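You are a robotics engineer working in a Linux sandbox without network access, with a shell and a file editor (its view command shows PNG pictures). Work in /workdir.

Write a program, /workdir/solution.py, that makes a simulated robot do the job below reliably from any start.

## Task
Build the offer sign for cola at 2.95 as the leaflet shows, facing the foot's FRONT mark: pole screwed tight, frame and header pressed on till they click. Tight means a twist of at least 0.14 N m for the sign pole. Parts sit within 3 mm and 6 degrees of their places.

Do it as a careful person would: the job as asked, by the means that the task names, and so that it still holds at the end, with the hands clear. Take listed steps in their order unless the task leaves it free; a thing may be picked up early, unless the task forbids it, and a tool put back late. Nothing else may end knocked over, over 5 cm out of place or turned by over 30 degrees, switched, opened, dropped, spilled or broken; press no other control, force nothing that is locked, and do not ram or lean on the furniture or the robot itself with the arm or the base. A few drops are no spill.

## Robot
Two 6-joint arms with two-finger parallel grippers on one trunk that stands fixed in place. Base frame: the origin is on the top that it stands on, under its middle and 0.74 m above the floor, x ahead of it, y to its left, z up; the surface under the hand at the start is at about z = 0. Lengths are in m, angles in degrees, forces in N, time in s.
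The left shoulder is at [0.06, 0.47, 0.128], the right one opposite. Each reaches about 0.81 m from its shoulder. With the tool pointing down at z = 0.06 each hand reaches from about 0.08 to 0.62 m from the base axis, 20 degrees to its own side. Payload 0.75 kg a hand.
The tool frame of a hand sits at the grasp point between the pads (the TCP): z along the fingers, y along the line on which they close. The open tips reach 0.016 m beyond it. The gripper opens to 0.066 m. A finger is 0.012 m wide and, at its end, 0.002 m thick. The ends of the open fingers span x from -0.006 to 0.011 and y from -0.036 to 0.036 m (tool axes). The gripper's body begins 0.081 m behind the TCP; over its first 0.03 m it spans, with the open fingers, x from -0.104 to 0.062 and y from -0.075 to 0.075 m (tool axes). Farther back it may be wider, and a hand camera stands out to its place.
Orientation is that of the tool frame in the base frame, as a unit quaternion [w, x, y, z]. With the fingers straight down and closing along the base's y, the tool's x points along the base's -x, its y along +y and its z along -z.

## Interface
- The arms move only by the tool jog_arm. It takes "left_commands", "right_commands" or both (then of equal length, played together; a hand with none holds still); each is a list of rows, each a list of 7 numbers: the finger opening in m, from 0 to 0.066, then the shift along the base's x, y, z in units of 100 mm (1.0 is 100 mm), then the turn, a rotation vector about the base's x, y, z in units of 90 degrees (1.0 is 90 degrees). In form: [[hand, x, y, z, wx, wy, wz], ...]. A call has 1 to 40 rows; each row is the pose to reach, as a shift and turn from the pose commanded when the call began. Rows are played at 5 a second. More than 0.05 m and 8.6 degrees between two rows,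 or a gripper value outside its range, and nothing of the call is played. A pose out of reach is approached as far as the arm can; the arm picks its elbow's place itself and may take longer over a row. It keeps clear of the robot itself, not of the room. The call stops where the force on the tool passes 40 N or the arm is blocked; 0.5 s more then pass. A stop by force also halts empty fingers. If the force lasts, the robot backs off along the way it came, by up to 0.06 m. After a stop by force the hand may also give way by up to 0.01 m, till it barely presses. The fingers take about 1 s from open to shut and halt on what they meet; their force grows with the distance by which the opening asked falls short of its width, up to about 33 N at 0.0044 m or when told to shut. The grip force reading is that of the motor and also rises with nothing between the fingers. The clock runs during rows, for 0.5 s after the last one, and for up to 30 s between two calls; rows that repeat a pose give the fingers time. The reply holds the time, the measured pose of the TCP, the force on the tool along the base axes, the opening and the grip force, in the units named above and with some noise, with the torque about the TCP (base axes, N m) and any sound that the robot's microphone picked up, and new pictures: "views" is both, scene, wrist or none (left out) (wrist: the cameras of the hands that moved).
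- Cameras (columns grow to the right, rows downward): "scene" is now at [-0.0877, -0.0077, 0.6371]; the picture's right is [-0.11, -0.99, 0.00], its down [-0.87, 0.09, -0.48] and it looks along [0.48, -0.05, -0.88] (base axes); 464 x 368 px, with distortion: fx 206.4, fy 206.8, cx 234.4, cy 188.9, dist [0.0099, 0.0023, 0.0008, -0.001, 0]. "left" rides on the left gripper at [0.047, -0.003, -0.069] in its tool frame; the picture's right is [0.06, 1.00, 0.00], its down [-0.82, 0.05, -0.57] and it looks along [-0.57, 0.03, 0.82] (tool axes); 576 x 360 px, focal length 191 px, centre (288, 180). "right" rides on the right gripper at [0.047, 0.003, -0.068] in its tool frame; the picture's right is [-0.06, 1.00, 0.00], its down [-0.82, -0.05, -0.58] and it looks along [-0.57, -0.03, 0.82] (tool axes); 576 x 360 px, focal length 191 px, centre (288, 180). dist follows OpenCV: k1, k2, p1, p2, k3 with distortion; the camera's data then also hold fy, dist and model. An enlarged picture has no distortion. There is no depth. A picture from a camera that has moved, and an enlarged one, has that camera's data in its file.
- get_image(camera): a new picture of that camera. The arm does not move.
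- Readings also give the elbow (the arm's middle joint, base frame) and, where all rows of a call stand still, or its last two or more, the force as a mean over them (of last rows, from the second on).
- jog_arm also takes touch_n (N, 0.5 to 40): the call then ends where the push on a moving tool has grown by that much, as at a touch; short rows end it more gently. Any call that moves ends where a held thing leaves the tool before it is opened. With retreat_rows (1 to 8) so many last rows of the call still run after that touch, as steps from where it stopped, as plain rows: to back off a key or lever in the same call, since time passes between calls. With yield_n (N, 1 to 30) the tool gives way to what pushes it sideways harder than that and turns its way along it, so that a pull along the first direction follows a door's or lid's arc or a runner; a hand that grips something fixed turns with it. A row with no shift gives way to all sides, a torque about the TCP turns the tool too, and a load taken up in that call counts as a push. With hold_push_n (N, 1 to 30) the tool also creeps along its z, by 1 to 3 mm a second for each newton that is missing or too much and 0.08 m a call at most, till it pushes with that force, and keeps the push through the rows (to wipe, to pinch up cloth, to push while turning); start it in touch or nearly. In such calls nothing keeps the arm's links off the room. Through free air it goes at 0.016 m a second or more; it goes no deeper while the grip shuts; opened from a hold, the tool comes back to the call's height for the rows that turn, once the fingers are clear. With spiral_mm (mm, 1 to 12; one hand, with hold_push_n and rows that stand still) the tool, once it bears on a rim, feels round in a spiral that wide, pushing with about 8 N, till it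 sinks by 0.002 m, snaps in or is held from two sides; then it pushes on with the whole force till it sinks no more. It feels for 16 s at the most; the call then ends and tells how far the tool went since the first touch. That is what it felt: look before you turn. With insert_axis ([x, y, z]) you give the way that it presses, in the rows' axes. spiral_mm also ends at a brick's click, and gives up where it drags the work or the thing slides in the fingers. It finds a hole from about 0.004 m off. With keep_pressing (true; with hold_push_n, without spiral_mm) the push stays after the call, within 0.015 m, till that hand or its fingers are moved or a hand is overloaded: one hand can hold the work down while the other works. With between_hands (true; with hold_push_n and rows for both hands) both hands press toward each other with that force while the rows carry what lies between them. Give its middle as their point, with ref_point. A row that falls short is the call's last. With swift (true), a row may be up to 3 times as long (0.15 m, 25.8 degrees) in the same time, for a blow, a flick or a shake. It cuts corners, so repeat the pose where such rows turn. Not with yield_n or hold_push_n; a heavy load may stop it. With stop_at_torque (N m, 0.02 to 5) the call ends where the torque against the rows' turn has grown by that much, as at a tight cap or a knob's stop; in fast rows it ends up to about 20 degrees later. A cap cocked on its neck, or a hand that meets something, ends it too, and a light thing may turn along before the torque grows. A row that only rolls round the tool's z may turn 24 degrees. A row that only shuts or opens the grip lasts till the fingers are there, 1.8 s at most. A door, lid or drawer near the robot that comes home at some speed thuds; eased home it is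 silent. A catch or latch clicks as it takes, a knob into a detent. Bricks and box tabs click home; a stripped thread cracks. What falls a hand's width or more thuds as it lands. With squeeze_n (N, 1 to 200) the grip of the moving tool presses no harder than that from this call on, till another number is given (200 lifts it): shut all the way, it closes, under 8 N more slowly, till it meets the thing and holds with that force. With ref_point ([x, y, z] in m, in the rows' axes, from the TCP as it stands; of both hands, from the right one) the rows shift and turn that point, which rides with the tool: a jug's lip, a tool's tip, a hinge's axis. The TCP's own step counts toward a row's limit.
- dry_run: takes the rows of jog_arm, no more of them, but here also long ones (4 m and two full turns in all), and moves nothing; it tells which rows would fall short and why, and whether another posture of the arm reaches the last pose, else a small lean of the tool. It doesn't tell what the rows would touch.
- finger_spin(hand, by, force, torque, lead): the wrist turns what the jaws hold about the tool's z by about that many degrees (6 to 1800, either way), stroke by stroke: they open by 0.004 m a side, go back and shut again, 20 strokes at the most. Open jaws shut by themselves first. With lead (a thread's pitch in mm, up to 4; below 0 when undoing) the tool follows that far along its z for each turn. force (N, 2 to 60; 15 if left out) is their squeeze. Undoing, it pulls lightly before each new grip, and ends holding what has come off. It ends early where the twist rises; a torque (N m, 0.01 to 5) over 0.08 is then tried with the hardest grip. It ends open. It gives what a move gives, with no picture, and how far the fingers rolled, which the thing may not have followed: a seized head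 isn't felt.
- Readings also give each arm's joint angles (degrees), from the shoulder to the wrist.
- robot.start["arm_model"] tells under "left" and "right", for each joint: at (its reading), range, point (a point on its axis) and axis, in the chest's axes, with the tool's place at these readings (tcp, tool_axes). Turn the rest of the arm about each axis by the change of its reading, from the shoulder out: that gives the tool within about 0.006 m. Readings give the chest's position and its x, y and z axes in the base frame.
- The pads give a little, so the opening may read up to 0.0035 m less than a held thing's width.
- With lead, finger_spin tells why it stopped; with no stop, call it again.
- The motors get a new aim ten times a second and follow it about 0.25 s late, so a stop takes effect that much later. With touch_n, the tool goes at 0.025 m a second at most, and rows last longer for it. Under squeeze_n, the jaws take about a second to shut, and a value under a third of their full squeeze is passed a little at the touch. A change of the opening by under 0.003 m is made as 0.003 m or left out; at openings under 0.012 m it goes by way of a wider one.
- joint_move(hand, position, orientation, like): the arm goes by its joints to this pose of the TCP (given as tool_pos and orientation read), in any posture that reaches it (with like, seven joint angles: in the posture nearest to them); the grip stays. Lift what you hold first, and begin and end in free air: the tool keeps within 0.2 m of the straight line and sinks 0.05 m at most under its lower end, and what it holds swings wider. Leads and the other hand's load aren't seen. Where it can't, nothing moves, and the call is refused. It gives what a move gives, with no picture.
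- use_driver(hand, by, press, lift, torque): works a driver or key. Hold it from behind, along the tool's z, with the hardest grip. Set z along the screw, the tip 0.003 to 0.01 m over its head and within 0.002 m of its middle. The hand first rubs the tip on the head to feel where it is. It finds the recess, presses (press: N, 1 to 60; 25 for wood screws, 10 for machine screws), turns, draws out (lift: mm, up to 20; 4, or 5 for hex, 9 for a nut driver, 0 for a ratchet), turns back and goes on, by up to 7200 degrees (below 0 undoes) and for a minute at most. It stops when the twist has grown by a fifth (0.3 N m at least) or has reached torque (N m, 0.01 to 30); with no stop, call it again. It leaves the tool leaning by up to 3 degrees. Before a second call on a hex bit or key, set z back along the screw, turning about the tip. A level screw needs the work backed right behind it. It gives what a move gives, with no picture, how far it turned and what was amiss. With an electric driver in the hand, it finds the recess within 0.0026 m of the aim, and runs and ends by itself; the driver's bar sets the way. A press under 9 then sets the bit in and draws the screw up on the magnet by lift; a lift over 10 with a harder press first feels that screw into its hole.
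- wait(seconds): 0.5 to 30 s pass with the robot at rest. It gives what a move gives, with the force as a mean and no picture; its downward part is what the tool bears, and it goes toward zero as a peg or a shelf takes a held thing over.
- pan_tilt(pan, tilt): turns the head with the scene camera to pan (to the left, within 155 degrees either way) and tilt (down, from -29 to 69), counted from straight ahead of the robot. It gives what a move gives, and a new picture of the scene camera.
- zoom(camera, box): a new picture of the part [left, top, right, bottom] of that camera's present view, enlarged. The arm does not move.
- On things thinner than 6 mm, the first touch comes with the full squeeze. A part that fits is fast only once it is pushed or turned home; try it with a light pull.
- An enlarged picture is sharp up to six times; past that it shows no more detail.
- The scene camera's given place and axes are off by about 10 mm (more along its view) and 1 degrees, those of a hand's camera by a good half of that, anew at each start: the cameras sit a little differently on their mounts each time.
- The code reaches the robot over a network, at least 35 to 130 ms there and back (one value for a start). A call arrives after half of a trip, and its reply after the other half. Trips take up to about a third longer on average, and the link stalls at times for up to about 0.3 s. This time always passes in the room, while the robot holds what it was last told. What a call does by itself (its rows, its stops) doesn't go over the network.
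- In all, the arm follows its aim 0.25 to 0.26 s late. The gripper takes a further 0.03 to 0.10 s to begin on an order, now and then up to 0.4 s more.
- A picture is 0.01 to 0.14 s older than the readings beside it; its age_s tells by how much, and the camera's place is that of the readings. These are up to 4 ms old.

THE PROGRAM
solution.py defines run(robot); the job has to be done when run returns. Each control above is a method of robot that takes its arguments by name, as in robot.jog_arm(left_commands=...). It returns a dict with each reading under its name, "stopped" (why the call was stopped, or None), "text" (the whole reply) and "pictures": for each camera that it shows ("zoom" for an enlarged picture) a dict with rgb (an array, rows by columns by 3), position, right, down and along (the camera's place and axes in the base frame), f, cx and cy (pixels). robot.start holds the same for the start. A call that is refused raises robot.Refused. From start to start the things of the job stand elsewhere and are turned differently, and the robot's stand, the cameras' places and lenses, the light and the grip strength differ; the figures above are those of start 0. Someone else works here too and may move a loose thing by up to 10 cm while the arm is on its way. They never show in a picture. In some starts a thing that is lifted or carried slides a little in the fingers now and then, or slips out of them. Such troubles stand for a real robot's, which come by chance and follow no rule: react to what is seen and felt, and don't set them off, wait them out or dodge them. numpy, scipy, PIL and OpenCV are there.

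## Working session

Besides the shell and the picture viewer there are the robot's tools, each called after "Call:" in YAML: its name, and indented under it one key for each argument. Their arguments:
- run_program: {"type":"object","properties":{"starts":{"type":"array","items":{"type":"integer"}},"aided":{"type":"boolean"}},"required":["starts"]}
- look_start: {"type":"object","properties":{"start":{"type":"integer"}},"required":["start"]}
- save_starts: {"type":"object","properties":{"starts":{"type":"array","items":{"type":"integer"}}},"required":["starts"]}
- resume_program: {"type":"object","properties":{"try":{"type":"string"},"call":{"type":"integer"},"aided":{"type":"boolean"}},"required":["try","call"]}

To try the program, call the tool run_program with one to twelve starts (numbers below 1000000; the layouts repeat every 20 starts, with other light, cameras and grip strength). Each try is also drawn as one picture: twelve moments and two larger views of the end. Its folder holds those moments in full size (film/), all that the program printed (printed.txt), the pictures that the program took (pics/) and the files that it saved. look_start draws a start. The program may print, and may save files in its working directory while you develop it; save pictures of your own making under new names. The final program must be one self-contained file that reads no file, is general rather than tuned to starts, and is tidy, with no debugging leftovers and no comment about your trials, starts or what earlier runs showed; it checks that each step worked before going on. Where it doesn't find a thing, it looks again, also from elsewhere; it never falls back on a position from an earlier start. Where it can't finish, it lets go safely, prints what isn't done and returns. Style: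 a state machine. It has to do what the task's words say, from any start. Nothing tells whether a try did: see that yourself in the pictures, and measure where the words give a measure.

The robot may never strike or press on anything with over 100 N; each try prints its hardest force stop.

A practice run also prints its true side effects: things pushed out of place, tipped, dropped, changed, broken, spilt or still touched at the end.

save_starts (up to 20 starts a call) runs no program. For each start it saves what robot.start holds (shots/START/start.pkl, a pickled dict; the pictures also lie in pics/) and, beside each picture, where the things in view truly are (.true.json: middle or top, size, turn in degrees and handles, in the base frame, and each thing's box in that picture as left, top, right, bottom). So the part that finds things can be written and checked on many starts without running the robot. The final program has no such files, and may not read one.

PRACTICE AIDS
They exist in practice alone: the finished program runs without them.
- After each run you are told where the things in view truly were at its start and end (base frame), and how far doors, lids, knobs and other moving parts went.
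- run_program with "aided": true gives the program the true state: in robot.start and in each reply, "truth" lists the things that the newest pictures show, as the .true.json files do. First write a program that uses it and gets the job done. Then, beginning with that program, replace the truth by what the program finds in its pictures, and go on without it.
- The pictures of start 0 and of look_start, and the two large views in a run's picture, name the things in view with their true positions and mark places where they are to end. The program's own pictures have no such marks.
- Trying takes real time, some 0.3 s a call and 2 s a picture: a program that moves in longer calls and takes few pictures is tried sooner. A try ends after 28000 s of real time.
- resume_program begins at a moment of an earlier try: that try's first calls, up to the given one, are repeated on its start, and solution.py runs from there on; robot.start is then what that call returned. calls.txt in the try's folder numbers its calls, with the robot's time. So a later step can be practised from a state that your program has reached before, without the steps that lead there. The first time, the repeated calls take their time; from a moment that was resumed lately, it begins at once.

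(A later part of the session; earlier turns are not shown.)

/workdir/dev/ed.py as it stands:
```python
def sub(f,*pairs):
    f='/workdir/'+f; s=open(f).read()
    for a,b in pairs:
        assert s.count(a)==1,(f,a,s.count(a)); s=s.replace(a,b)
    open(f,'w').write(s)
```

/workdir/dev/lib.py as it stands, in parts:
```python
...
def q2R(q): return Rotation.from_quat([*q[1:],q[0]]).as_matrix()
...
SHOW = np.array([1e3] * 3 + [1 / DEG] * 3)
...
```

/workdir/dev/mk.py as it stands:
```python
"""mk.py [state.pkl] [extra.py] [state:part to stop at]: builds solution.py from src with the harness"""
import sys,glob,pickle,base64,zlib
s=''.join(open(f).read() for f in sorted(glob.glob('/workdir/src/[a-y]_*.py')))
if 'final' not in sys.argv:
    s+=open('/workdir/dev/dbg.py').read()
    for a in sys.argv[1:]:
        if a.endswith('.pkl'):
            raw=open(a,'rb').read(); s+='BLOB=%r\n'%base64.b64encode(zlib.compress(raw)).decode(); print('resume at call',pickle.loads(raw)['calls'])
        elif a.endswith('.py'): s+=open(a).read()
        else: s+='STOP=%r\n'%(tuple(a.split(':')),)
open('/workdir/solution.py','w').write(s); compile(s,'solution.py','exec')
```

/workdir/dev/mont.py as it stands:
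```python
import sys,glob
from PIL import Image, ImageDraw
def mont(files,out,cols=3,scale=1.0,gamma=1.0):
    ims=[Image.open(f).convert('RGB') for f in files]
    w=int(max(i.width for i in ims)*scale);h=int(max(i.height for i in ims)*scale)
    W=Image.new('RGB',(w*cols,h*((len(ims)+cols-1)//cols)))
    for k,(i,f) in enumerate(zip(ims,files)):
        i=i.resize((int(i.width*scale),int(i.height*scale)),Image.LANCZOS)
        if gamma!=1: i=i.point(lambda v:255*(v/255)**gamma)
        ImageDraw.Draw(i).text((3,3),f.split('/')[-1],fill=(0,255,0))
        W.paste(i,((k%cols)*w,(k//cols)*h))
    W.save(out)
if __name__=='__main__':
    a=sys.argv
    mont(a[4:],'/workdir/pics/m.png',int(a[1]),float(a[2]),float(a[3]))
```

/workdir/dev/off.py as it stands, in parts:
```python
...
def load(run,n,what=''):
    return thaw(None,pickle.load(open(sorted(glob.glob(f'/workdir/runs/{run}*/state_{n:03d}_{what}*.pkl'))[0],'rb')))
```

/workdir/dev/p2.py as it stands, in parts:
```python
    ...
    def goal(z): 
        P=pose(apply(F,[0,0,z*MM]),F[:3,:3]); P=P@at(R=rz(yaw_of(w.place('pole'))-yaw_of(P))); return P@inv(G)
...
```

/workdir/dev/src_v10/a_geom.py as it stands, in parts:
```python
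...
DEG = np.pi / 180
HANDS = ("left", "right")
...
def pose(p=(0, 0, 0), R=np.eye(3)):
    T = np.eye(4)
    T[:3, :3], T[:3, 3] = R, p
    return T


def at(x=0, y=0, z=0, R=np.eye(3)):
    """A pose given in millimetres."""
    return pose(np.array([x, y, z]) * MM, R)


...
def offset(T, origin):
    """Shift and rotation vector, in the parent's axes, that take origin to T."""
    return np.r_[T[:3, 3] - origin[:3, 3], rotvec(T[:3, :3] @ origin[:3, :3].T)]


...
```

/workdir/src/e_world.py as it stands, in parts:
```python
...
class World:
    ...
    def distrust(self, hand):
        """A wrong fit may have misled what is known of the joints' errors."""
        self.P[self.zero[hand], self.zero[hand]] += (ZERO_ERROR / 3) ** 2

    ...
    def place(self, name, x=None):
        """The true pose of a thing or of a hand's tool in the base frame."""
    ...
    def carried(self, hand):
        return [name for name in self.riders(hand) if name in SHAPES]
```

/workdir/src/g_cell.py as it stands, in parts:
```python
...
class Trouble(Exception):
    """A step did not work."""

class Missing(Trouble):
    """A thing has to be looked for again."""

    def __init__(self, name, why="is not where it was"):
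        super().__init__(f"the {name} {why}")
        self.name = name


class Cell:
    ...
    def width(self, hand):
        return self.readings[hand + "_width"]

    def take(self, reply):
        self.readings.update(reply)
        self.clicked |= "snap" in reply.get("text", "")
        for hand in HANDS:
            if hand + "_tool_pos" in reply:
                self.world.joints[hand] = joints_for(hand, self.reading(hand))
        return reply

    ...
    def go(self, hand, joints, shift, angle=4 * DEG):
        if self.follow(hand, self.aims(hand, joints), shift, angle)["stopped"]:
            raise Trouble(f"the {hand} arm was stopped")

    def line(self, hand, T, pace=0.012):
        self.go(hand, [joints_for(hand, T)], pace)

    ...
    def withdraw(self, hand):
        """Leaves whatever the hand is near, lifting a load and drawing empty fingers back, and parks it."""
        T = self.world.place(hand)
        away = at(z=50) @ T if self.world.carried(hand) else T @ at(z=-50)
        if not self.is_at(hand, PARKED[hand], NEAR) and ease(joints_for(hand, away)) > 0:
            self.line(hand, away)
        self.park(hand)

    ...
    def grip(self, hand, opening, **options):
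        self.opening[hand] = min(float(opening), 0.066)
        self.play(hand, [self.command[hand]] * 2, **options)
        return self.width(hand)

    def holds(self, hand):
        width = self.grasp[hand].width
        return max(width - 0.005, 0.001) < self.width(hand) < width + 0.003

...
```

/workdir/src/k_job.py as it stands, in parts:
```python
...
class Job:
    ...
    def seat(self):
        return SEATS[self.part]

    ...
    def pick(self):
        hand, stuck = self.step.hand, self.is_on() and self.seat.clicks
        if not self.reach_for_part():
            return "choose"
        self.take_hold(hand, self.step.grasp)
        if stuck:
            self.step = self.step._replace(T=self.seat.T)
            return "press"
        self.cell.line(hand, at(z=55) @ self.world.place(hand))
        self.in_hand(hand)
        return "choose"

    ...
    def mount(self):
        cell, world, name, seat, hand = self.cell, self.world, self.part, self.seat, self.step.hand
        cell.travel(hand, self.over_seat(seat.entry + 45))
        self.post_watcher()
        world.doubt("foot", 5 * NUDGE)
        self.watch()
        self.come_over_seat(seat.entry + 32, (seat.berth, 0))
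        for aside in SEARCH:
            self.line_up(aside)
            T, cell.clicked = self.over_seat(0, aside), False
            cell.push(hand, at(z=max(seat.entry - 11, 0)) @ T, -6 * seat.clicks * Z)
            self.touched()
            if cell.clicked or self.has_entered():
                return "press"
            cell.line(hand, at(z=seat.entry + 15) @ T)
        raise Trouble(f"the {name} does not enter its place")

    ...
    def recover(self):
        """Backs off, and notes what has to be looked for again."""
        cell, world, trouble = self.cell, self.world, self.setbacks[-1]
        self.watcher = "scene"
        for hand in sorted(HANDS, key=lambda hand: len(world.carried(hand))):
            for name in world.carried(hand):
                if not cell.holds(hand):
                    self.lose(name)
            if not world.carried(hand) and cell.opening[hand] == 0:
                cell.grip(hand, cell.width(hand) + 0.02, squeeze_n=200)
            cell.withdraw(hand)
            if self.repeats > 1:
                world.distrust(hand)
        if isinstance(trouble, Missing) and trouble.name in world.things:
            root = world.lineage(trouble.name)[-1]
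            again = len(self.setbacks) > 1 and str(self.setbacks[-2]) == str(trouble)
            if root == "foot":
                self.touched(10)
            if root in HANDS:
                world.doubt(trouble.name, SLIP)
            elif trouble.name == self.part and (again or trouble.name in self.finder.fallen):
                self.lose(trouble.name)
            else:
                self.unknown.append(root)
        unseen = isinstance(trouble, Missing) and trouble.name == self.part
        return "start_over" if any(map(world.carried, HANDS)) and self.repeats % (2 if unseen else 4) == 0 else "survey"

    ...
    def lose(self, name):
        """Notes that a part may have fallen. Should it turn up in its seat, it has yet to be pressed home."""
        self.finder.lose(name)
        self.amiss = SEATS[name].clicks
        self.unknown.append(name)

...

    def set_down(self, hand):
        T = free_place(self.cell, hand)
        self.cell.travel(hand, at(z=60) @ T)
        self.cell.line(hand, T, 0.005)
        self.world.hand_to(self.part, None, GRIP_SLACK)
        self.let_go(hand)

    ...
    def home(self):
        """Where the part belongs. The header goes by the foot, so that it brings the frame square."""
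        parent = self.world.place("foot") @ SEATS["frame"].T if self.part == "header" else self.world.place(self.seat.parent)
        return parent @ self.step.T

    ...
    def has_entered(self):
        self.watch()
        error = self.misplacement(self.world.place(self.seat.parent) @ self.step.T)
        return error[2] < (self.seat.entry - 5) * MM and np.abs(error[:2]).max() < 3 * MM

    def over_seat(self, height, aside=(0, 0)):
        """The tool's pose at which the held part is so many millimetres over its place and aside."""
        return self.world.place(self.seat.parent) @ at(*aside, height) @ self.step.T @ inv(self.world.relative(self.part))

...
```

```bash
cd /workdir && python3 dev/sum.py 045; grep -n "== " runs/045_start207/printed.txt | cut -c1-150 | head -40; awk '/== mount frame #2[3-9]/{p=1} p' runs/045_start207/printed.txt | cut -c1-170 | head -70
```

```text
===== 045_start207 arrivals 16 tries 34 of 7: 0 
 pole#23r {Setback in mount: the pole is not where it was.} RECOVER#40 {Setback in mount: the pole is not where it was.} RECOVER#47 
 pole#63r p0:z0/5N p-3:z0/9N 
 frame#177l HO {Setback in mount: the frame is not where it was.} RECOVER#216 {Setback in mount: the frame is not where it was.} RECOVER#223 
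 frame#239r <#276 l:frame q0.73 [1.1 -1.5 -5.7 0.4 -0.4 0.1] > p-6:z11/24N snap {#286 jog_arm t=667.9 stopped=stopped in row 8 (right hand): the arm was blocked; the commanded pose is now the} {Setback in mount: the right arm was stopped.} RECOVER#286 {#290 jog_arm t=678.5 stopped=stopped in row 7 (right hand): the force on the tool passed its limit at 40 N (th} {Setback in recover: the right arm was stopped.} RECOVER#290 {#292 jog_arm t=682.5 stopped=stopped in row 6 (right hand): the force on the tool passed its limit at 40 N (th} {Setback in recover: the right arm was stopped.} RECOVER#292 {#294 jog_arm t=686.2 stopped=stopped in row 6 (right hand): the force on the tool passed its limit at 40 N (th} {Setback in recover: the right arm was stopped.} RECOVER#294 {#296 jog_arm t=689.9 stopped=stopped in row 6 (right hand): the arm was blocked; the commanded pose is now the} {Setback in recover: the right arm was stopped.} GIVE_UP#296 {#298 jog_arm t=693.6 stopped=stopped in row 6 (right hand): the force on the tool passed its limit at 40 N (th} {Setback in give_up: the right arm was stopped.} t=693.6 {#299 jog_arm t=695.6 stopped=stopped in row 7 (right hand): the force on the tool passed its limit at 40 N (th} {Setback in finish: the right arm was stopped.} {Not done: frame, cola, two, nine, five, header.}
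===== 045_start36 arrivals 49 tries 127 of 7: 3 
 pole#20l {Setback in mount: the pole is not where it was.} RECOVER#38 {Setback in mount: the pole is not where it was.} RECOVER#45 
 pole#60l p0:z-0.5/6N p-3:z-0.3/11N 
 frame#174l {#186 jog_arm t=395.4 stopped=stopped in row 6 (left hand): the held thing left the tool; the commanded pose is} {Setback in pick: the left arm was stopped.} RECOVER#186 
 frame#195l HO <#214 l:frame q0.90 [0.1 -4 -6.2 -0.2 5.1 -3.2] SLID1 from q 0.68> <#228 r:frame q0.66 [-1.1 -1.3 4.3 -0.6 -1.9 1.2] SLID1 from q 0.13> {Setback in mount: the frame is not where it was.} RECOVER#245 {Setback in mount: the frame is not where it was.} RECOVER#251 
 frame#266r p-6:z0.4/12N snap p-12:z0.7/15N 
 cola#330r HO p0:z0.8/1N p-3:z0.3/9N 
 two#416l HO HO {Setback in mount: the two is not where it was.} RECOVER#484 {Setback in mount: the two is not where it was.} RECOVER#491 
 two#509l HO HO HO p0:z-0.5/1N p-3:z0/3N 
 nine#635l p0:z-1.2/1N p-3:z0.7/12N 
 five#699l p0:z-0.5/2N p-3:z0.2/12N 
 header#761l HO HO {Setback in mount: the header is not where it was.} RECOVER#823 {Setback in mount: the header is not where it was.} RECOVER#830 
 header#845l p-6:z0.2/13N snap p-12:z0.2/14N t=1799.8 {The sign is built.}
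3:== survey pole #4 t=2.5 cpu=1 
16:== pick pole #23 t=8.7 cpu=27 right pad [ 0.  0. 44.] z [ 0.7  0.  -0.7] x [0.7 0.  0.7] open 42
26:== mount pole #37 t=60.1 cpu=32 right pad [ 0.2  0.  42.4] z [ 0.7  0.  -0.7] x [ 0.7 -0.   0.7] open 42
29:== recover pole #40 t=74.4 cpu=32 
30:== survey pole #44 t=90.8 cpu=33 
31:== mount pole #44 t=90.8 cpu=33 right pad [ 0.2  0.  42.4] z [ 0.7  0.  -0.7] x [ 0.7 -0.   0.7] open 42
34:== recover pole #47 t=105.0 cpu=34 
35:== start_over pole #51 t=121.2 cpu=34 
36:== survey pole #55 t=131.7 cpu=34 
44:== pick pole #63 t=134.8 cpu=42 right pad [ 0.  0. 44.] z [-1.   0.  -0.3] x [ 0.3  0.  -1. ] open 42
58:== mount pole #78 t=170.8 cpu=49 right pad [-0.7  0.1 43.2] z [-1.   0.  -0.3] x [ 0.3  0.  -1. ] open 42
79:== press pole #110 t=234.6 cpu=58 
81:== screw pole #115 t=244.6 cpu=58 
105:== check pole #166 t=355.6 cpu=60 
111:== pick frame #177 t=376.7 cpu=63 left pad [-80.   0.  14.] z [ 0.7  0.  -0.7] x [-0.7  0.  -0.7] open 44
121:== hand_over frame #192 t=402.1 cpu=67 right pad [ 0.  0. 14.] z [-0.2  0.  -1. ] x [-1.   0.   0.2] open 44
131:== mount frame #213 t=438.6 cpu=70 right pad [ 1.4  0.  13.1] z [-0.2 -0.  -1. ] x [-1.  -0.   0.2] open 44
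134:== recover frame #216 t=450.1 cpu=71 
135:== survey frame #220 t=463.2 cpu=71 
136:== mount frame #220 t=463.2 cpu=71 right pad [ 1.4  0.  13.1] z [-0.2 -0.  -1. ] x [-1.  -0.   0.2] open 44
139:== recover frame #223 t=473.8 cpu=72 
140:== start_over frame #227 t=486.7 cpu=72 
141:== survey frame #231 t=497.0 cpu=72 
163:== pick frame #239 t=500.2 cpu=148 right pad [ 0.  0. 14.] z [ 0.  0. -1.] x [-1.  0.  0.] open 44
176:== mount frame #255 t=609.2 cpu=159 right pad [ 2.1 -0.  13.4] z [-0.  0. -1.] x [-1. -0.  0.] open 44
200:== recover frame #286 t=667.9 cpu=172 
203:== recover frame #290 t=678.5 cpu=172 
206:== recover frame #292 t=682.5 cpu=172 
209:== recover frame #294 t=686.2 cpu=172 
212:== give_up frame #296 t=689.9 cpu=172 
215:== finish frame #298 t=693.6 cpu=172 
== mount frame #255 t=609.2 cpu=159 right pad [ 2.1 -0.  13.4] z [-0.  0. -1.] x [-1. -0.  0.] open 44
    #261 right sees foot: q 0.99 off [ 0.   1.4  0.9  0.1 -0.1 -0. ] chi 0 
    #261 right sees frame: q 0.80 off [-2.2 -1.5  0.4 -0.   0.   0.1] chi 2 
    #264 left sees foot: q 0.96 off [ 2.8  4.8 -0.3 -0.3 -0.2  0.9] chi 2 
    #264 left sees frame: q 0.78 off [ 1.9 -5.1  0.1  1.9  0.1  0.2] chi 12 
    #264 MISPLACED [ 3.1 -0.6 50.6 -0.1 -0.6 -0.1] in hand [ 4.3  0.1 -0.9 -0.2 -1.1  0.2]
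    #267 arrive right: [ 1.7 -0.1 -2.7] [-0.2  0.6 -1.2] [ 0.1  0.1 -0.9  0.  -0.1 -0. ]
    #270 arrive right: [-0.8 -0.3  0.9] [-0.7  0.4  0.7] [-0.5 -0.1  0.9 -0.1  0.1  0. ]
    #273 right sees foot: q 0.89 off [-0.1 -0.5  0.   0.   0.  -0.1] chi 0 
    #273 right sees frame: q 0.71 off [-0.3 -0.2 -5.4  0.3 -0.1  0.1] chi 15 
    #276 left sees foot: q 0.79 off [-0.5  0.3  0.5 -0.1 -0.1 -0.1] chi 2 
    #276 left sees frame: q 0.73 off [ 1.1 -1.5 -5.7  0.4 -0.4  0.1] chi 26 
    #276 MISPLACED [-0.1 -0.1 13.1  0.1 -0.7  0.2] in hand [ 4.6  0.2  4.5 -0.3 -1.7  0.1]
      there? True [-0.1 -0.1 -5.9  0.1 -0.7  0.2]
    #277 arrive right: [-0.1  0.1 -1.5 -0.2  0.2  0. ]
    #278 push -6: off [ 0.5  0.4 11.   1.  -0.8 -0.1] F [0.2, 1.8, 24.1]
    #281 right sees foot: q 0.91 off [ 0.4 -0.1 -0.9  0.   0.1 -0. ] chi 1 
    #281 right sees frame: q 0.68 off [-2.2 -1.4  2.1 -4.5  5.4  0.3] chi 20 
    #284 left sees foot: q 0.72 off [-0.6  0.2  0.8 -0.2 -0.1 -0. ] chi 6 
    #284 left sees frame: q 0.79 off [ 0.7 -0.5  0.8 -1.2  2.1 -0. ] chi 7 
    #284 MISPLACED [-0.4  0.4 13.2  0.3  5.5  0.2] in hand [ 6.4  0.1  3.7 -0.   5.2 -0.1]
    #285 jog_arm t=665.6 stopped=None | heard: snap
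    #286 jog_arm t=667.9 stopped=stopped in row 8 (right hand): the arm was blocked; the commanded pose is now the measured one | 
Setback in mount: the right arm was stopped.
== recover frame #286 t=667.9 cpu=172 
    #290 jog_arm t=678.5 stopped=stopped in row 7 (right hand): the force on the tool passed its limit at 40 N (the readings are from after the stop); the commanded pose 
Setback in recover: the right arm was stopped.
== recover frame #290 t=678.5 cpu=172 
    #292 jog_arm t=682.5 stopped=stopped in row 6 (right hand): the force on the tool passed its limit at 40 N (the readings are from after the stop); the commanded pose 
Setback in recover: the right arm was stopped.
== recover frame #292 t=682.5 cpu=172 
    #294 jog_arm t=686.2 stopped=stopped in row 6 (right hand): the force on the tool passed its limit at 40 N (the readings are from after the stop); the commanded pose 
Setback in recover: the right arm was stopped.
== recover frame #294 t=686.2 cpu=172 
    #296 jog_arm t=689.9 stopped=stopped in row 6 (right hand): the arm was blocked; the commanded pose is now the measured one | 
Setback in recover: the right arm was stopped.
== give_up frame #296 t=689.9 cpu=172 
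    #298 jog_arm t=693.6 stopped=stopped in row 6 (right hand): the force on the tool passed its limit at 40 N (the readings are from after the stop); the commanded pose 
Setback in give_up: the right arm was stopped.
== finish frame #298 t=693.6 cpu=172 
    #299 jog_arm t=695.6 stopped=stopped in row 7 (right hand): the force on the tool passed its limit at 40 N (the readings are from after the stop); the commanded pose 
Setback in finish: the right arm was stopped.
Not done: frame, cola, two, nine, five, header.
```

View /workdir/runs/045_start207/film.png

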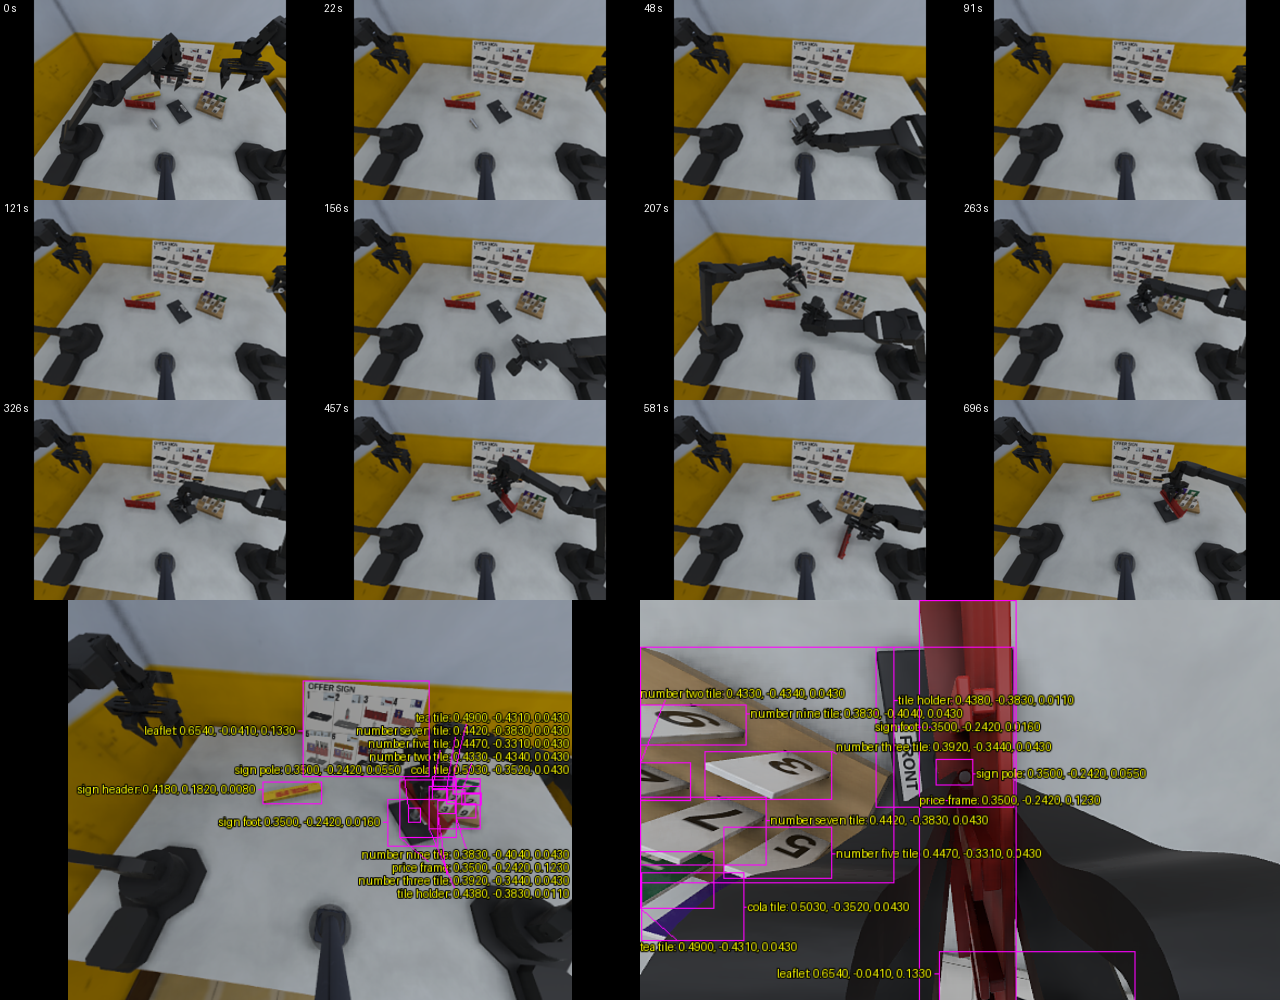

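```bash
cd /workdir && cat > /tmp/e.py <<'E'
exec(open('dev/ed.py').read())
sub('src/g_cell.py',
('''class Missing(Trouble):
''','''class Stopped(Trouble):
    """A move ended before its goal."""


class Missing(Trouble):
'''),
('raise Trouble(f"the {hand} arm was stopped")','raise Stopped(f"the {hand} arm was stopped")'))
sub('src/k_job.py',
('''            if cell.clicked or self.has_entered():
                return "press"
            cell.line(hand, at(z=seat.entry + 15) @ T)
''','''            if cell.clicked or self.has_entered() or self.clicks_in_on_release():
                return "press"
            cell.line(hand, at(z=seat.entry + 15) @ T)
'''),
('''    def over_seat(self, height, aside=(0, 0)):
''','''    def clicks_in_on_release(self):
        """Takes the push off a part that stands on the rim of its seat; the slightest stir may still let it slip home."""
        self.cell.line(self.step.hand, self.world.place(self.step.hand), 0.005)
        return self.cell.clicked

    def over_seat(self, height, aside=(0, 0)):
'''),
('''        self.watcher = "scene"
        for hand in sorted(HANDS, key=lambda hand: len(world.carried(hand))):
            for name in world.carried(hand):
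                if not cell.holds(hand):
                    self.lose(name)
            if not world.carried(hand) and cell.opening[hand] == 0:
                cell.grip(hand, cell.width(hand) + 0.02, squeeze_n=200)
            cell.withdraw(hand)
            if self.repeats > 1:
                world.distrust(hand)
''','''        self.watcher = "scene"
        for hand in sorted(HANDS, key=lambda hand: len(world.carried(hand))):
            self.back_off(hand)
            if self.repeats > 1:
                world.distrust(hand)
'''),
('''        for hand in HANDS:
            self.cell.withdraw(hand)
            if self.world.carried(hand):
''','''        for hand in HANDS:
            self.back_off(hand)
            if self.world.carried(hand):
'''),
('''    def set_down(self, hand):
''','''    def back_off(self, hand):
        """Parks a hand, with its load if that is still held and comes along freely."""
        cell, world = self.cell, self.world
        if world.carried(hand) and cell.holds(hand) and not cell.clicked:
            with contextlib.suppress(Stopped):
                return cell.withdraw(hand)
            self.unknown.append("foot")
        for name in world.carried(hand):
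            self.lose(name)
        if cell.opening[hand] == 0:
            cell.grip(hand, cell.width(hand) + 0.02, squeeze_n=200)
        cell.withdraw(hand)

    def set_down(self, hand):
'''))
E
python3 /tmp/e.py && grep -n "clicked" src/*.py
```

```text
src/g_cell.py:54:        self.opening, self.grasp, self.clicked = {hand: 0.066 for hand in HANDS}, {}, False
src/g_cell.py:68:        self.clicked |= "snap" in reply.get("text", "")
src/k_job.py:142:            T, cell.clicked = self.over_seat(0, aside), False
src/k_job.py:145:            if cell.clicked or self.has_entered() or self.clicks_in_on_release():
src/k_job.py:154:        if not cell.clicked:
src/k_job.py:157:            if not cell.clicked and cell.readings[hand + "_force"][2] < 35:
src/k_job.py:159:        if seat.clicks and not cell.clicked:
src/k_job.py:203:        self.watcher, self.setbacks, self.choices, self.cell.clicked = "scene", [], 0, False
src/k_job.py:328:        if world.carried(hand) and cell.holds(hand) and not cell.clicked:
src/k_job.py:395:        return self.cell.clicked
```

```bash
cd /workdir && cat > /tmp/e.py <<'E'
exec(open('dev/ed.py').read())
sub('src/k_job.py',
('''                return cell.withdraw(hand)
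            self.unknown.append("foot")
''','''                return cell.withdraw(hand)
            if cell.holds(hand):
                self.unknown.append("foot")
'''),
('''        self.cell.line(hand, at(z=55) @ self.world.place(hand))
''','''        self.cell.clicked = False
        self.cell.line(hand, at(z=55) @ self.world.place(hand))
'''))
E
python3 /tmp/e.py && ls runs/045_start207/state_2[5-9]* && python3 dev/mk.py runs/045_start207/state_255_mount_frame.pkl pick:cola
```

```text
runs/045_start207/state_255_choose_frame.pkl
runs/045_start207/state_255_mount_frame.pkl
runs/045_start207/state_286_recover_frame.pkl
runs/045_start207/state_290_recover_frame.pkl
runs/045_start207/state_292_recover_frame.pkl
runs/045_start207/state_294_recover_frame.pkl
runs/045_start207/state_296_give_up_frame.pkl
runs/045_start207/state_298_finish_frame.pkl
resume at call 255
```

Call:
resume_program:
  try: "runs/045_start207"
  call: 255

```text
start 207: the program ran to its end; ended at 684 s after 38 calls; force stops 0; side effects: none; picture: runs/046_start207/film.png
truly, at the start (base frame, m): sign foot middle [0.322, -0.061, 0.016], turned 36.0 degrees; cola tile middle [0.459, -0.259, 0.043], turned -110.0 degrees; number two tile middle [0.375, -0.326, 0.043], turned -110.0 degrees; number nine tile middle [0.332, -0.286, 0.043], turned -110.0 degrees; number five tile middle [0.412, -0.228, 0.043], turned -110.0 degrees; sign pole middle [0.203, 0.084, 0.013], turned -136.0 degrees; price frame middle [0.325, 0.2, 0.042], turned -90.0 degrees; sign header middle [0.418, 0.182, 0.008], turned -67.0 degrees; number three tile middle [0.352, -0.23, 0.043], turned -110.0 degrees; number seven tile middle [0.394, -0.277, 0.043], turned -110.0 degrees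; tile holder middle [0.394, -0.277, 0.011], turned -110.0 degrees; tea tile middle [0.431, -0.334, 0.043], turned -110.0 degrees; leaflet middle [0.654, -0.041, 0.133], turned -91.0 degrees
truly, at the end (base frame, m): sign foot middle [0.321, -0.063, 0.016], turned 36.0 degrees; cola tile middle [0.459, -0.259, 0.043], turned -110.0 degrees; number two tile middle [0.375, -0.326, 0.043], turned -110.0 degrees; number nine tile middle [0.332, -0.286, 0.043], turned -110.0 degrees; number five tile middle [0.412, -0.228, 0.043], turned -110.0 degrees; sign pole middle [0.321, -0.063, 0.055], turned 55.0 degrees; price frame middle [0.321, -0.063, 0.123], turned 36.0 degrees; sign header middle [0.418, 0.182, 0.008], turned -67.0 degrees; tea tile middle [0.431, -0.334, 0.043], turned -110.0 degrees; number seven tile middle [0.394, -0.277, 0.043], turned -110.0 degrees; tile holder middle [0.394, -0.277, 0.011], turned -110.0 degrees; number three tile middle [0.352, -0.23, 0.043], turned -110.0 degrees
== mount frame #255 t=609.2 cpu=1 right pad [ 2.1 -0.  13.4] z [-0.  0. -1.] x [-1. -0.  0.] open 44
    #261 right sees foot: q 0.99 off [ 0.2  1.1  1.   0.1 -0.1 -0. ] chi 0 
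    #261 right sees frame: q 0.80 off [-2.2 -1.5  0.4 -0.1  0.1  0.1] chi 2 
    #264 left sees foot: q 0.97 off [ 2.3  4.4  0.1 -0.4 -0.1  0.9] chi 1 
    #264 left sees frame: q 0.73 off [ 2.  -4.6  0.2  1.8 -0.   0.2] chi 10 
    #264 MISPLACED [ 3.9  0.5 51.  -0.6 -0.7 -0.5] in hand [ 4.1  0.1 -1.  -0.1 -1.2  0.2]
    #266 arrive right: [ 0.6  0.5 -2.3] [ 0.3 -0.2 -2.3 -0.2  0.  -0. ]
    #270 arrive right: [-0.1 -1.5 -1.2] [-0.6  0.3  0.8] [-0.4 -1.2 -1.6] [ 0.2  0.2  0.9 -0.3  0.1 -0.1]
    #273 right sees foot: q 0.89 off [ 0.3 -0.4  0.3  0.  -0.  -0.1] chi 0 
    #273 right sees frame: q 0.72 off [-0.5 -0.3 -5.5  0.2  0.   0.1] chi 16 
    #276 left sees foot: q 0.78 off [-0.   0.6  0.3 -0.1 -0.2 -0.1] chi 3 
    #276 left sees frame: q 0.72 off [ 1.7 -1.3 -5.7  0.5 -0.5  0.1] chi 26 
    #276 MISPLACED [ 0.5  0.2 13.  -0.  -0.6  0.1] in hand [ 4.1  0.2  4.3 -0.3 -1.9  0.1]
      there? True [ 0.5  0.2 -6.  -0.  -0.6  0.1]
    #280 arrive right: [ 0.4  1.  -0.9] [-0.5  0.7 -0.4] [ 1.2 -0.4 -0.1] [ 0.4  0.4  0.6  0.2 -0.3  0. ]
    #281 jog_arm t=665.9 stopped=None | heard: snap
    #281 push -6: off [ 1.  -1.2 -0.2  0.1  0.  -0.2] F [1.8, 3.2, 14.0]
== press frame #281 t=665.9 cpu=9 
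== check frame #284 t=670.2 cpu=9 
    #287 right sees foot: q 1.17 off [ 0.1  1.2 -0.6  0.4  0.2  0.1] chi 1 
    #287 right sees frame: q 0.86 off [ 0.5 -0.9  0.6  0.4  0.7 -0.2] chi 3 
    #290 left sees foot: q 0.76 off [-1.4  1.5  0.4 -0.1 -0.1 -0.2] chi 5 
    #290 left sees frame: q 0.76 off [ 1.4 -1.6  1.1  0.3  0.1  0. ] chi 10 
    #290 MISPLACED [-0.1 -0.7  1.4  0.6 -0.  -0.2]  [-0.1 -0.7  1.4  0.6 -0.  -0.2]
== pick cola #293 t=683.8 cpu=11 right pad [ 0.  0. 60.] z [ 0.  0. -1.] x [1. 0. 0.] open 24
Not done: cola, two, nine, five, header.
```

```bash
cd /workdir && python3 dev/mk.py runs/045_start207/state_286_recover_frame.pkl pick:cola
```

```text
resume at call 286
```

Call:
resume_program:
  try: "runs/045_start207"
  call: 286

```text
start 207: the program ran to its end; ended at 1376 s after 264 calls; force stops 0; side effects: none; picture: runs/047_start207/film.png
truly, at the start (base frame, m): sign foot middle [0.322, -0.061, 0.016], turned 36.0 degrees; cola tile middle [0.459, -0.259, 0.043], turned -110.0 degrees; number two tile middle [0.375, -0.326, 0.043], turned -110.0 degrees; number nine tile middle [0.332, -0.286, 0.043], turned -110.0 degrees; number five tile middle [0.412, -0.228, 0.043], turned -110.0 degrees; sign pole middle [0.203, 0.084, 0.013], turned -136.0 degrees; price frame middle [0.325, 0.2, 0.042], turned -90.0 degrees; sign header middle [0.418, 0.182, 0.008], turned -67.0 degrees; number three tile middle [0.352, -0.23, 0.043], turned -110.0 degrees; number seven tile middle [0.394, -0.277, 0.043], turned -110.0 degrees; tile holder middle [0.394, -0.277, 0.011], turned -110.0 degrees; tea tile middle [0.431, -0.334, 0.043], turned -110.0 degrees; leaflet middle [0.654, -0.041, 0.133], turned -91.0 degrees
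truly, at the end (base frame, m): sign foot middle [0.321, -0.063, 0.016], turned 36.0 degrees; cola tile middle [0.459, -0.259, 0.043], turned -110.0 degrees; number two tile middle [0.375, -0.326, 0.043], turned -110.0 degrees; number nine tile middle [0.332, -0.286, 0.043], turned -110.0 degrees; number five tile middle [0.412, -0.228, 0.043], turned -110.0 degrees; sign pole middle [0.321, -0.063, 0.055], turned 55.0 degrees; price frame middle [0.32, -0.064, 0.124], turned 35.0 degrees; sign header middle [0.418, 0.182, 0.008], turned -67.0 degrees; tea tile middle [0.431, -0.334, 0.043], turned -110.0 degrees; number seven tile middle [0.394, -0.277, 0.043], turned -110.0 degrees; tile holder middle [0.394, -0.277, 0.011], turned -110.0 degrees; number three tile middle [0.352, -0.23, 0.043], turned -110.0 degrees
  #494 right shut on 11.1 force 28.2
Setback in pick: the frame is not where it was.
== recover frame #494 t=1231.7 cpu=68 
== survey frame #497 t=1242.1 cpu=68 
    #498 changes at [393.9 -49.  160.4] [326.3 204.9 140.2] [ 461.1 -454.8   18.4] [283.9  -8.   35.8] [  50.2 -520.1   45.3] [  -4.7 -371.1   34.1]
    #499 scene sees foot: q 0.39 off [-3.8  3.6  0.   0.1 -0.2 -0.1] chi 7 REJECTED
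    #499 scene sees holder: q 0.82 off [ 0.2 -0.1 -0.1 -0.   0.1 -0.1] chi 0 
    #499 scene sees header: q 0.97 off [-0.4  0.2 -0.2  0.   0.  -0.4] chi 0 
    #504 examined frame by scene: best 0.85 flipped 0.00 elsewhere 0.68 on foot mid [318.3 -64.7 130.5] z [-0. -0.  1.] y [-0.6  0.8 -0. ] cpu 78
    #504 scene sees frame: q 0.85 off [-1.1  0.   1.5  0.4 -0.2 -0.6] chi 0 
== pick frame #504 t=1242.1 cpu=79 right pad [ 0.  0. 14.] z [ 0.2  0.  -1. ] x [1.  0.  0.2] open 44
    #508 right sees foot: q 1.17 off [ 1.1  1.9 -0.   0.1  0.1 -0. ] chi 0 
    #508 right sees frame: q 0.85 off [-0.1 -0.9  0.8  0.6 -0.1 -0. ] chi 1 
    #511 right sees frame: q 0.84 off [-0.2 -0.1  0.5  0.2 -0.4 -0. ] chi 0 
      there? False [ -3.1   3.6 -46.1  -1.2  -3.6   0.3]
    #518 arrive right: [ -3.5   2.7 -22.5] [ -3.9   4.2 -18.5] [ -4.1   4.5 -18.3] [ -4.5   4.2 -17.8] [ -4.4   3.3 -17.4] [ -4.5   3.8 -17.4] [ -3.9   4.6 -17.5  -1.7  -3.3   0.2]
    #520 right sees frame: q 0.84 off [-0.4 -0.6  0.3 -0.1 -0.5 -0. ] chi 2 
      there? False [ -3.9   4.9 -16.7  -1.6  -3.4   0.2]
    #527 arrive right: [ -4.5   4.  -17.2] [ -4.4   3.9 -16.1] [ -4.1   3.8 -16.9] [ -3.5   4.2 -17.8] [ -4.2   4.3 -18.1] [ -4.2   4.5 -17.7] [ -3.5   4.  -17.4  -1.9  -3.3   0.1]
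    #529 right sees frame: q 0.80 off [-0.6 -0.2 -0.2  0.1 -0.1 -0.1] chi 1 
      there? False [ -3.2   4.2 -17.1  -1.9  -3.3  -0. ]
    #536 arrive right: [ -3.8   3.8 -17.9] [ -3.5   4.  -17.9] [ -3.7   3.7 -18.4] [ -4.3   4.  -17.1] [ -3.7   4.1 -17.9] [ -3.5   3.6 -17.5] [ -2.7   5.3 -18.4  -1.6  -3.2   0.5]
    #538 right sees frame: q 0.86 off [ 0.2 -0.   0.1  0.2 -0.3  0. ] chi 0 
      there? False [ -3.1   5.4 -17.2  -1.6  -3.3   0.5]
    #545 arrive right: [ -3.8   3.9 -18.7] [ -4.1   3.6 -17.7] [ -4.4   4.6 -17.5] [ -3.6   4.2 -17.4] [ -4.    3.8 -17.3] [ -3.1   4.1 -17.2] [ -3.4   4.3 -18.7  -1.6  -3.2   0.4]
    #547 right shut on 9.9 force 28.2
Setback in pick: the frame is not where it was.
== give_up frame #547 t=1365.1 cpu=81 
== finish frame #550 t=1375.9 cpu=82 
Not done: frame, cola, two, nine, five, header.
```

```bash
cd /workdir && head -48 runs/047_start207/printed.txt | cut -c1-190; python3 dev/mont.py 2 0.8 1 $(ls runs/047_start207/fit_*_right_frame.jpg | head -4) $(ls runs/047_start207/film/* | tail -2)
```

```text
== recover frame #286 t=667.9 cpu=0 
== survey frame #291 t=682.7 cpu=1 
    #292 changes at [390.  -56.5 161.6] [324.  200.8 140.4] [  48.3 -510.8   33.6] [   0.2 -378.7    7.9]
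    #293 scene sees foot: q 0.16 off [-0.6 -3.3  0.2  0.2 -0.   0.2] chi 2 REJECTED
    #293 scene sees holder: q 0.81 off [-0.3 -0.2 -0.1 -0.   0.1  0.1] chi 0 
    #293 scene sees header: q 0.97 off [ 0.4 -0.1 -0.2  0.   0.  -0. ] chi 0 
    #298 examined frame by scene: best 0.84 flipped 0.00 elsewhere 0.61 on foot mid [316.7 -65.3 131. ] z [-0. -0.  1.] y [-0.6  0.8 -0. ] cpu 10
    #298 scene sees frame: q 0.84 off [-0.3 -3.4  2.   0.3 -0.   1. ] chi 2 
== pick frame #298 t=682.7 cpu=11 right pad [ 0.  0. 14.] z [ 0.2  0.  -1. ] x [1.  0.  0.2] open 44
    #302 right sees foot: q 1.17 off [-3.5 -0.6 -0.1 -0.   0.5  0.1] chi 0 
    #302 right sees frame: q 0.85 off [ 0.6 -0.4  0.5  0.8  0.  -0.1] chi 1 
    #305 right sees frame: q 0.84 off [-0.5 -0.5 -0.2  0.2 -0.3 -0.1] chi 1 
      there? False [ -2.5   4.3 -45.2  -1.2  -3.8   0.6]
    #312 arrive right: [ -3.8   2.6 -21.3] [ -3.8   3.9 -19.2] [ -3.9   3.3 -17.2] [ -3.6   3.7 -18.7] [ -3.8   3.9 -18.1] [ -3.9   4.2 -18.5] [ -4.    3.7 -18.6  -1.5  -3.2   0.2]
    #314 right sees frame: q 0.81 off [-0.6 -0.6 -0.5  0.1 -0.3 -0.1] chi 1 
      there? False [ -3.4   3.7 -18.5  -1.5  -3.2   0.1]
    #321 arrive right: [ -4.3   3.6 -18.3] [ -4.3   3.  -17.3] [ -3.6   3.9 -18.4] [ -3.6   3.7 -18.7] [ -3.9   4.1 -18.5] [ -4.    3.5 -17.5] [ -4.1   4.  -18.6  -1.6  -3.2   0.4]
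    #323 right sees frame: q 0.73 off [-0.3 -0.  -0.1  0.1 -0.4  0. ] chi 1 
      there? False [ -3.5   4.  -17.7  -1.5  -3.4   0.4]
    #330 arrive right: [ -4.9   3.9 -17.9] [ -3.9   4.  -17.3] [ -4.1   4.  -17.5] [ -3.4   3.7 -18.8] [ -3.9   3.8 -18. ] [ -4.1   3.8 -17.9] [ -4.2   3.3 -18.2  -1.7  -3.1   0.1]
    #332 right sees frame: q 0.84 off [ 0.1 -0.4  0.1  0.2 -0.3  0.1] chi 1 
      there? False [ -4.1   3.  -17.6  -1.7  -3.4   0.2]
    #339 arrive right: [ -3.8   3.9 -17.3] [ -3.9   3.9 -17.3] [ -3.6   2.8 -19.1] [ -3.1   3.5 -19.3] [ -3.1   3.3 -19.4] [ -2.9   3.1 -19.2] [ -4.2   4.4 -18.5  -1.4  -3.3   0.1]
    #341 right shut on 10.1 force 28.3
Setback in pick: the frame is not where it was.
== recover frame #341 t=804.4 cpu=14 
== survey frame #344 t=815.0 cpu=14 
    #345 changes at [390.4 -51.5 161.9] [326.1 202.5 141.5] [  45.7 -509.2   32.3] [   1.  -367.1   39.7] [   4.9 -419.9    9.8] [ -13.1 -306.    11.3]
    #348 right sees foot: q 0.91 off [ 5.2  2.7 -1.4  0.1 -0.2 -0.6] chi 1 
    #348 right sees holder: q 0.84 off [-1.8  0.8 -0.1  0.   0.1  0.3] chi 0 
    #348 right sees header: q 0.53 off [ 2.7 -1.  -0.6  0.   0.1  0.1] chi 1 
    #348 examined frame by right: best 1.03 flipped 0.63 elsewhere 0.63 on None mid [316.2 -65.2 129. ] z [-0.  0.  1.] y [-0.6  0.8 -0. ] cpu 23
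    #348 right sees frame: q 1.03 off [-7.3 -0.1 -0.8  3.5 16.5 -1.4] chi 36 
== pick frame #348 t=821.0 cpu=24 right pad [ 0.  0. 14.] z [ 0.2  0.  -1. ] x [1.  0.  0.2] open 44
    #352 right sees foot: q 1.11 off [-0.9 -1.2  1.6 -0.1  0.1  0.2] chi 1 
    #352 right sees holder: q 0.67 off [ 1.2 -1.8  0.1  0.1 -0.2 -0.2] chi 2 
    #352 right sees header: q 0.00 off [0. 0. 0. 0. 0. 0.] chi 0 REJECTED
    #352 examined frame by right: best 0.94 flipped 0.58 elsewhere 0.03 on foot mid [318.  -68.2 131.2] z [-0. -0.  1.] y [-0.6  0.8  0. ] cpu 32
    #352 right sees frame: q 0.86 off [-0.5 -1.5  2.2  1.6 -1.1  0.1] chi 2 
    #355 right sees frame: q 0.86 off [-1.1 -1.2  0.4 -0.  -0.3 -0.1] chi 1 
      there? False [ -2.4   1.9 -47.3   0.4  -4.1  -0.2]
    #362 arrive right: [ -3.4   5.7 -21.9] [ -4.4   3.4 -16.4] [ -5.   4. -16.] [ -4.    3.2 -15.5] [ -3.6   4.1 -16.5] [ -3.3   4.9 -15.9] [ -4.2   4.3 -15.5  -1.8  -3.5   0.3]
    #364 right sees frame: q 0.87 off [-0.9 -1.  -0.1 -0.5  0.2 -0. ] chi 2 
      there? False [ -3.7   4.8 -14.8  -1.7  -3.2   0.4]
    #371 arrive right: [ -2.6   3.9 -17.9] [ -4.3   4.5 -16.8] [ -4.1   3.1 -17.9] [ -3.8   4.  -17.2] [ -4.    3.9 -17.6] [ -4.    4.6 -15.9] [ -3.2   4.1 -16.6  -1.4  -3.3   0.3]
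    #373 right sees frame: q 0.84 off [-0.8 -0.5  0.1 -0.3 -0.   0.1] chi 2 
      there? False [ -3.4   4.3 -16.   -1.3  -3.2   0.4]
    #380 arrive right: [ -4.4   4.1 -16.4] [ -4.4   3.4 -15. ] [ -3.9   4.5 -15.7] [ -3.7   4.3 -16.4] [ -3.4   4.8 -16.5] [ -4.2   3.9 -16.7] [ -3.8   4.2 -16.7  -1.7  -3.2   0.1]
```

```bash
cd /workdir && cat > /tmp/t.py <<'E'
exec(open('/workdir/dev/lib.py').read())
np.set_printoptions(precision=1)
for f in sorted(glob.glob('runs/045_start207/state_2[5-9]*'))+sorted(glob.glob('runs/047_start207/state_*'))[:12]:
    st=pickle.load(open(f,'rb')); c=st['cell']; r=c['readings']
    T=pose(r['right_tool_pos'],q2R(r['right_orientation']))
    print(f[5:],'lead',c['lead']['right']/DEG,'cmd-read',offset(c['command']['right'],T)*SHOW,'pos',T[:3,3]*1e3, r['right_force'])
E
python3 /tmp/t.py; sed -n 283,290p runs/045_start207/calls.txt | cut -c1-260; head -8 runs/047_start207/calls.txt | cut -c1-200
```

```text
045_start207/state_255_choose_frame.pkl lead [ 0.7 -0.4  1.5 -0.9 -3.   1.4] cmd-read [ 0.   2.  -0.1  2.3 -1.5 -0.3] pos [ 150.5 -212.4   78.3] [-0.2, -0.3, -4.0]
045_start207/state_255_mount_frame.pkl lead [ 0.7 -0.4  1.5 -0.9 -3.   1.4] cmd-read [ 0.   2.  -0.1  2.3 -1.5 -0.3] pos [ 150.5 -212.4   78.3] [-0.2, -0.3, -4.0]
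045_start207/state_286_recover_frame.pkl lead [-0.1 -2.3  3.4  0.5 -3.8  0.1] cmd-read [0. 0. 0. 0. 0. 0.] pos [319.  -50.7 106.8] [-3.6, -2.5, 1.1]
045_start207/state_290_recover_frame.pkl lead [-0.1 -2.3  3.4  0.5 -3.8  0.1] cmd-read [0. 0. 0. 0. 0. 0.] pos [ 352.6 -107.1  105.7] [-1.9, -6.9, 0.0]
045_start207/state_292_recover_frame.pkl lead [-0.1 -2.3  3.4  0.5 -3.8  0.1] cmd-read [0. 0. 0. 0. 0. 0.] pos [ 353.5 -137.3  105.1] [-4.8, -10.5, -2.0]
045_start207/state_294_recover_frame.pkl lead [-0.1 -2.3  3.4  0.5 -3.8  0.1] cmd-read [0. 0. 0. 0. 0. 0.] pos [ 349.5 -152.3  105.3] [-2.3, -4.3, -4.6]
045_start207/state_296_give_up_frame.pkl lead [-0.1 -2.3  3.4  0.5 -3.8  0.1] cmd-read [0. 0. 0. 0. 0. 0.] pos [ 352.3 -182.5  106.2] [-1.8, -0.9, -7.6]
045_start207/state_298_finish_frame.pkl lead [-0.1 -2.3  3.4  0.5 -3.8  0.1] cmd-read [0. 0. 0. 0. 0. 0.] pos [ 355.  -209.5  108.6] [-2.8, -0.2, -7.4]
047_start207/state_286_recover_frame.pkl lead [-0.1 -2.3  3.4  0.5 -3.8  0.1] cmd-read [0. 0. 0. 0. 0. 0.] pos [319.  -50.7 106.8] [-3.6, -2.5, 1.1]
047_start207/state_291_survey_frame.pkl lead [ 1.3  1.4  1.3 -1.2  0.9  2.6] cmd-read [ -8.3   1.6 -17.1  -1.2   5.5  -1.7] pos [ 348.1 -473.   272.1] [3.7, -0.2, 1.7]
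047_start207/state_298_choose_frame.pkl lead [ 1.3  1.4  1.3 -1.2  0.9  2.6] cmd-read [ -8.3   1.6 -17.1  -1.2   5.5  -1.7] pos [ 348.1 -473.   272.1] [3.7, -0.2, 1.7]
047_start207/state_298_pick_frame.pkl lead [ 1.3  1.4  1.3 -1.2  0.9  2.6] cmd-read [ -8.3   1.6 -17.1  -1.2   5.5  -1.7] pos [ 348.1 -473.   272.1] [3.7, -0.2, 1.7]
047_start207/state_341_recover_frame.pkl lead [ 1.4 -3.9  5.  -2.2 -5.   4.7] cmd-read [ -0.5  -0.2 -17.    5.2  -4.5  -1.8] pos [306.4 -66.7 118.9] [-2.4, 0.2, 0.6]
047_start207/state_344_survey_frame.pkl lead [ 1.4  1.1  1.5 -1.6  0.8  3.3] cmd-read [ -8.5   0.7 -16.5  -1.    5.3  -2.4] pos [ 344.5 -471.9  270.5] [3.4, 0.1, 1.7]
047_start207/state_348_choose_frame.pkl lead [-1.6 -0.7  5.   4.7 -1.5 -3.7] cmd-read [ -4.5   3.2 -15.4   6.8   1.4  -0.9] pos [ 318.  -323.3  299.7] [-2.5, 0.5, -2.5]
047_start207/state_348_pick_frame.pkl lead [-1.6 -0.7  5.   4.7 -1.5 -3.7] cmd-read [ -4.5   3.2 -15.4   6.8   1.4  -0.9] pos [ 318.  -323.3  299.7] [-2.5, 0.5, -2.5]
047_start207/state_391_recover_frame.pkl lead [ 1.5 -3.5  5.  -2.5 -5.   4.9] cmd-read [ -0.7  -0.7 -17.5   5.4  -4.1  -1.4] pos [304.9 -67.7 116.9] [-2.4, 0.2, 1.8]
047_start207/state_394_survey_frame.pkl lead [ 1.4  1.2  1.6 -1.6  0.7  3.1] cmd-read [ -8.4   0.9 -16.7  -1.    5.2  -2.1] pos [ 342.2 -471.8  267.6] [3.3, 0.5, 1.8]
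047_start207/state_401_choose_frame.pkl lead [ 1.4  1.2  1.6 -1.6  0.7  3.1] cmd-read [ -8.4   0.9 -16.7  -1.    5.2  -2.1] pos [ 342.2 -471.8  267.6] [3.3, 0.5, 1.8]
047_start207/state_401_pick_frame.pkl lead [ 1.4  1.2  1.6 -1.6  0.7  3.1] cmd-read [ -8.4   0.9 -16.7  -1.    5.2  -2.1] pos [ 342.2 -471.8  267.6] [3.3, 0.5, 1.8]
283 661.0 s zoom
284 661.1 s zoom
285 665.6 s jog_arm
286 667.9 s jog_arm
287 669.7 s jog_arm
288 674.4 s jog_arm
289 676.5 s jog_arm
290 678.5 s jog_arm
1 1.1 s wait
2 1.2 s zoom
3 2.5 s wait
4 2.6 s zoom
5 6.4 s jog_arm
6 8.7 s jog_arm
7 8.8 s zoom
8 10.0 s zoom
```

```bash
cd /workdir && cat > solution.py <<'E'
def show(r):
    print(r['t'], r['stopped'], r['right_tool_pos'], r['right_orientation'], r['right_force'], r['right_width'], r['right_joint angles'])
def run(robot):
    print(robot.start['text'])
    show(robot.start)
    show(robot.wait(seconds=1))
    show(robot.jog_arm(right_commands=[[0.044,0,0,0,0,0,0]]*2))
    show(robot.wait(seconds=1))
    show(robot.jog_arm(right_commands=[[0.044,0,0,0.1*i,0,0,0] for i in range(1,6)]))
    show(robot.jog_arm(right_commands=[[0.044,0,0,0.1*i,0,0,0] for i in range(1,6)]))
    show(robot.wait(seconds=1))
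E
```

```text
(no output)
```

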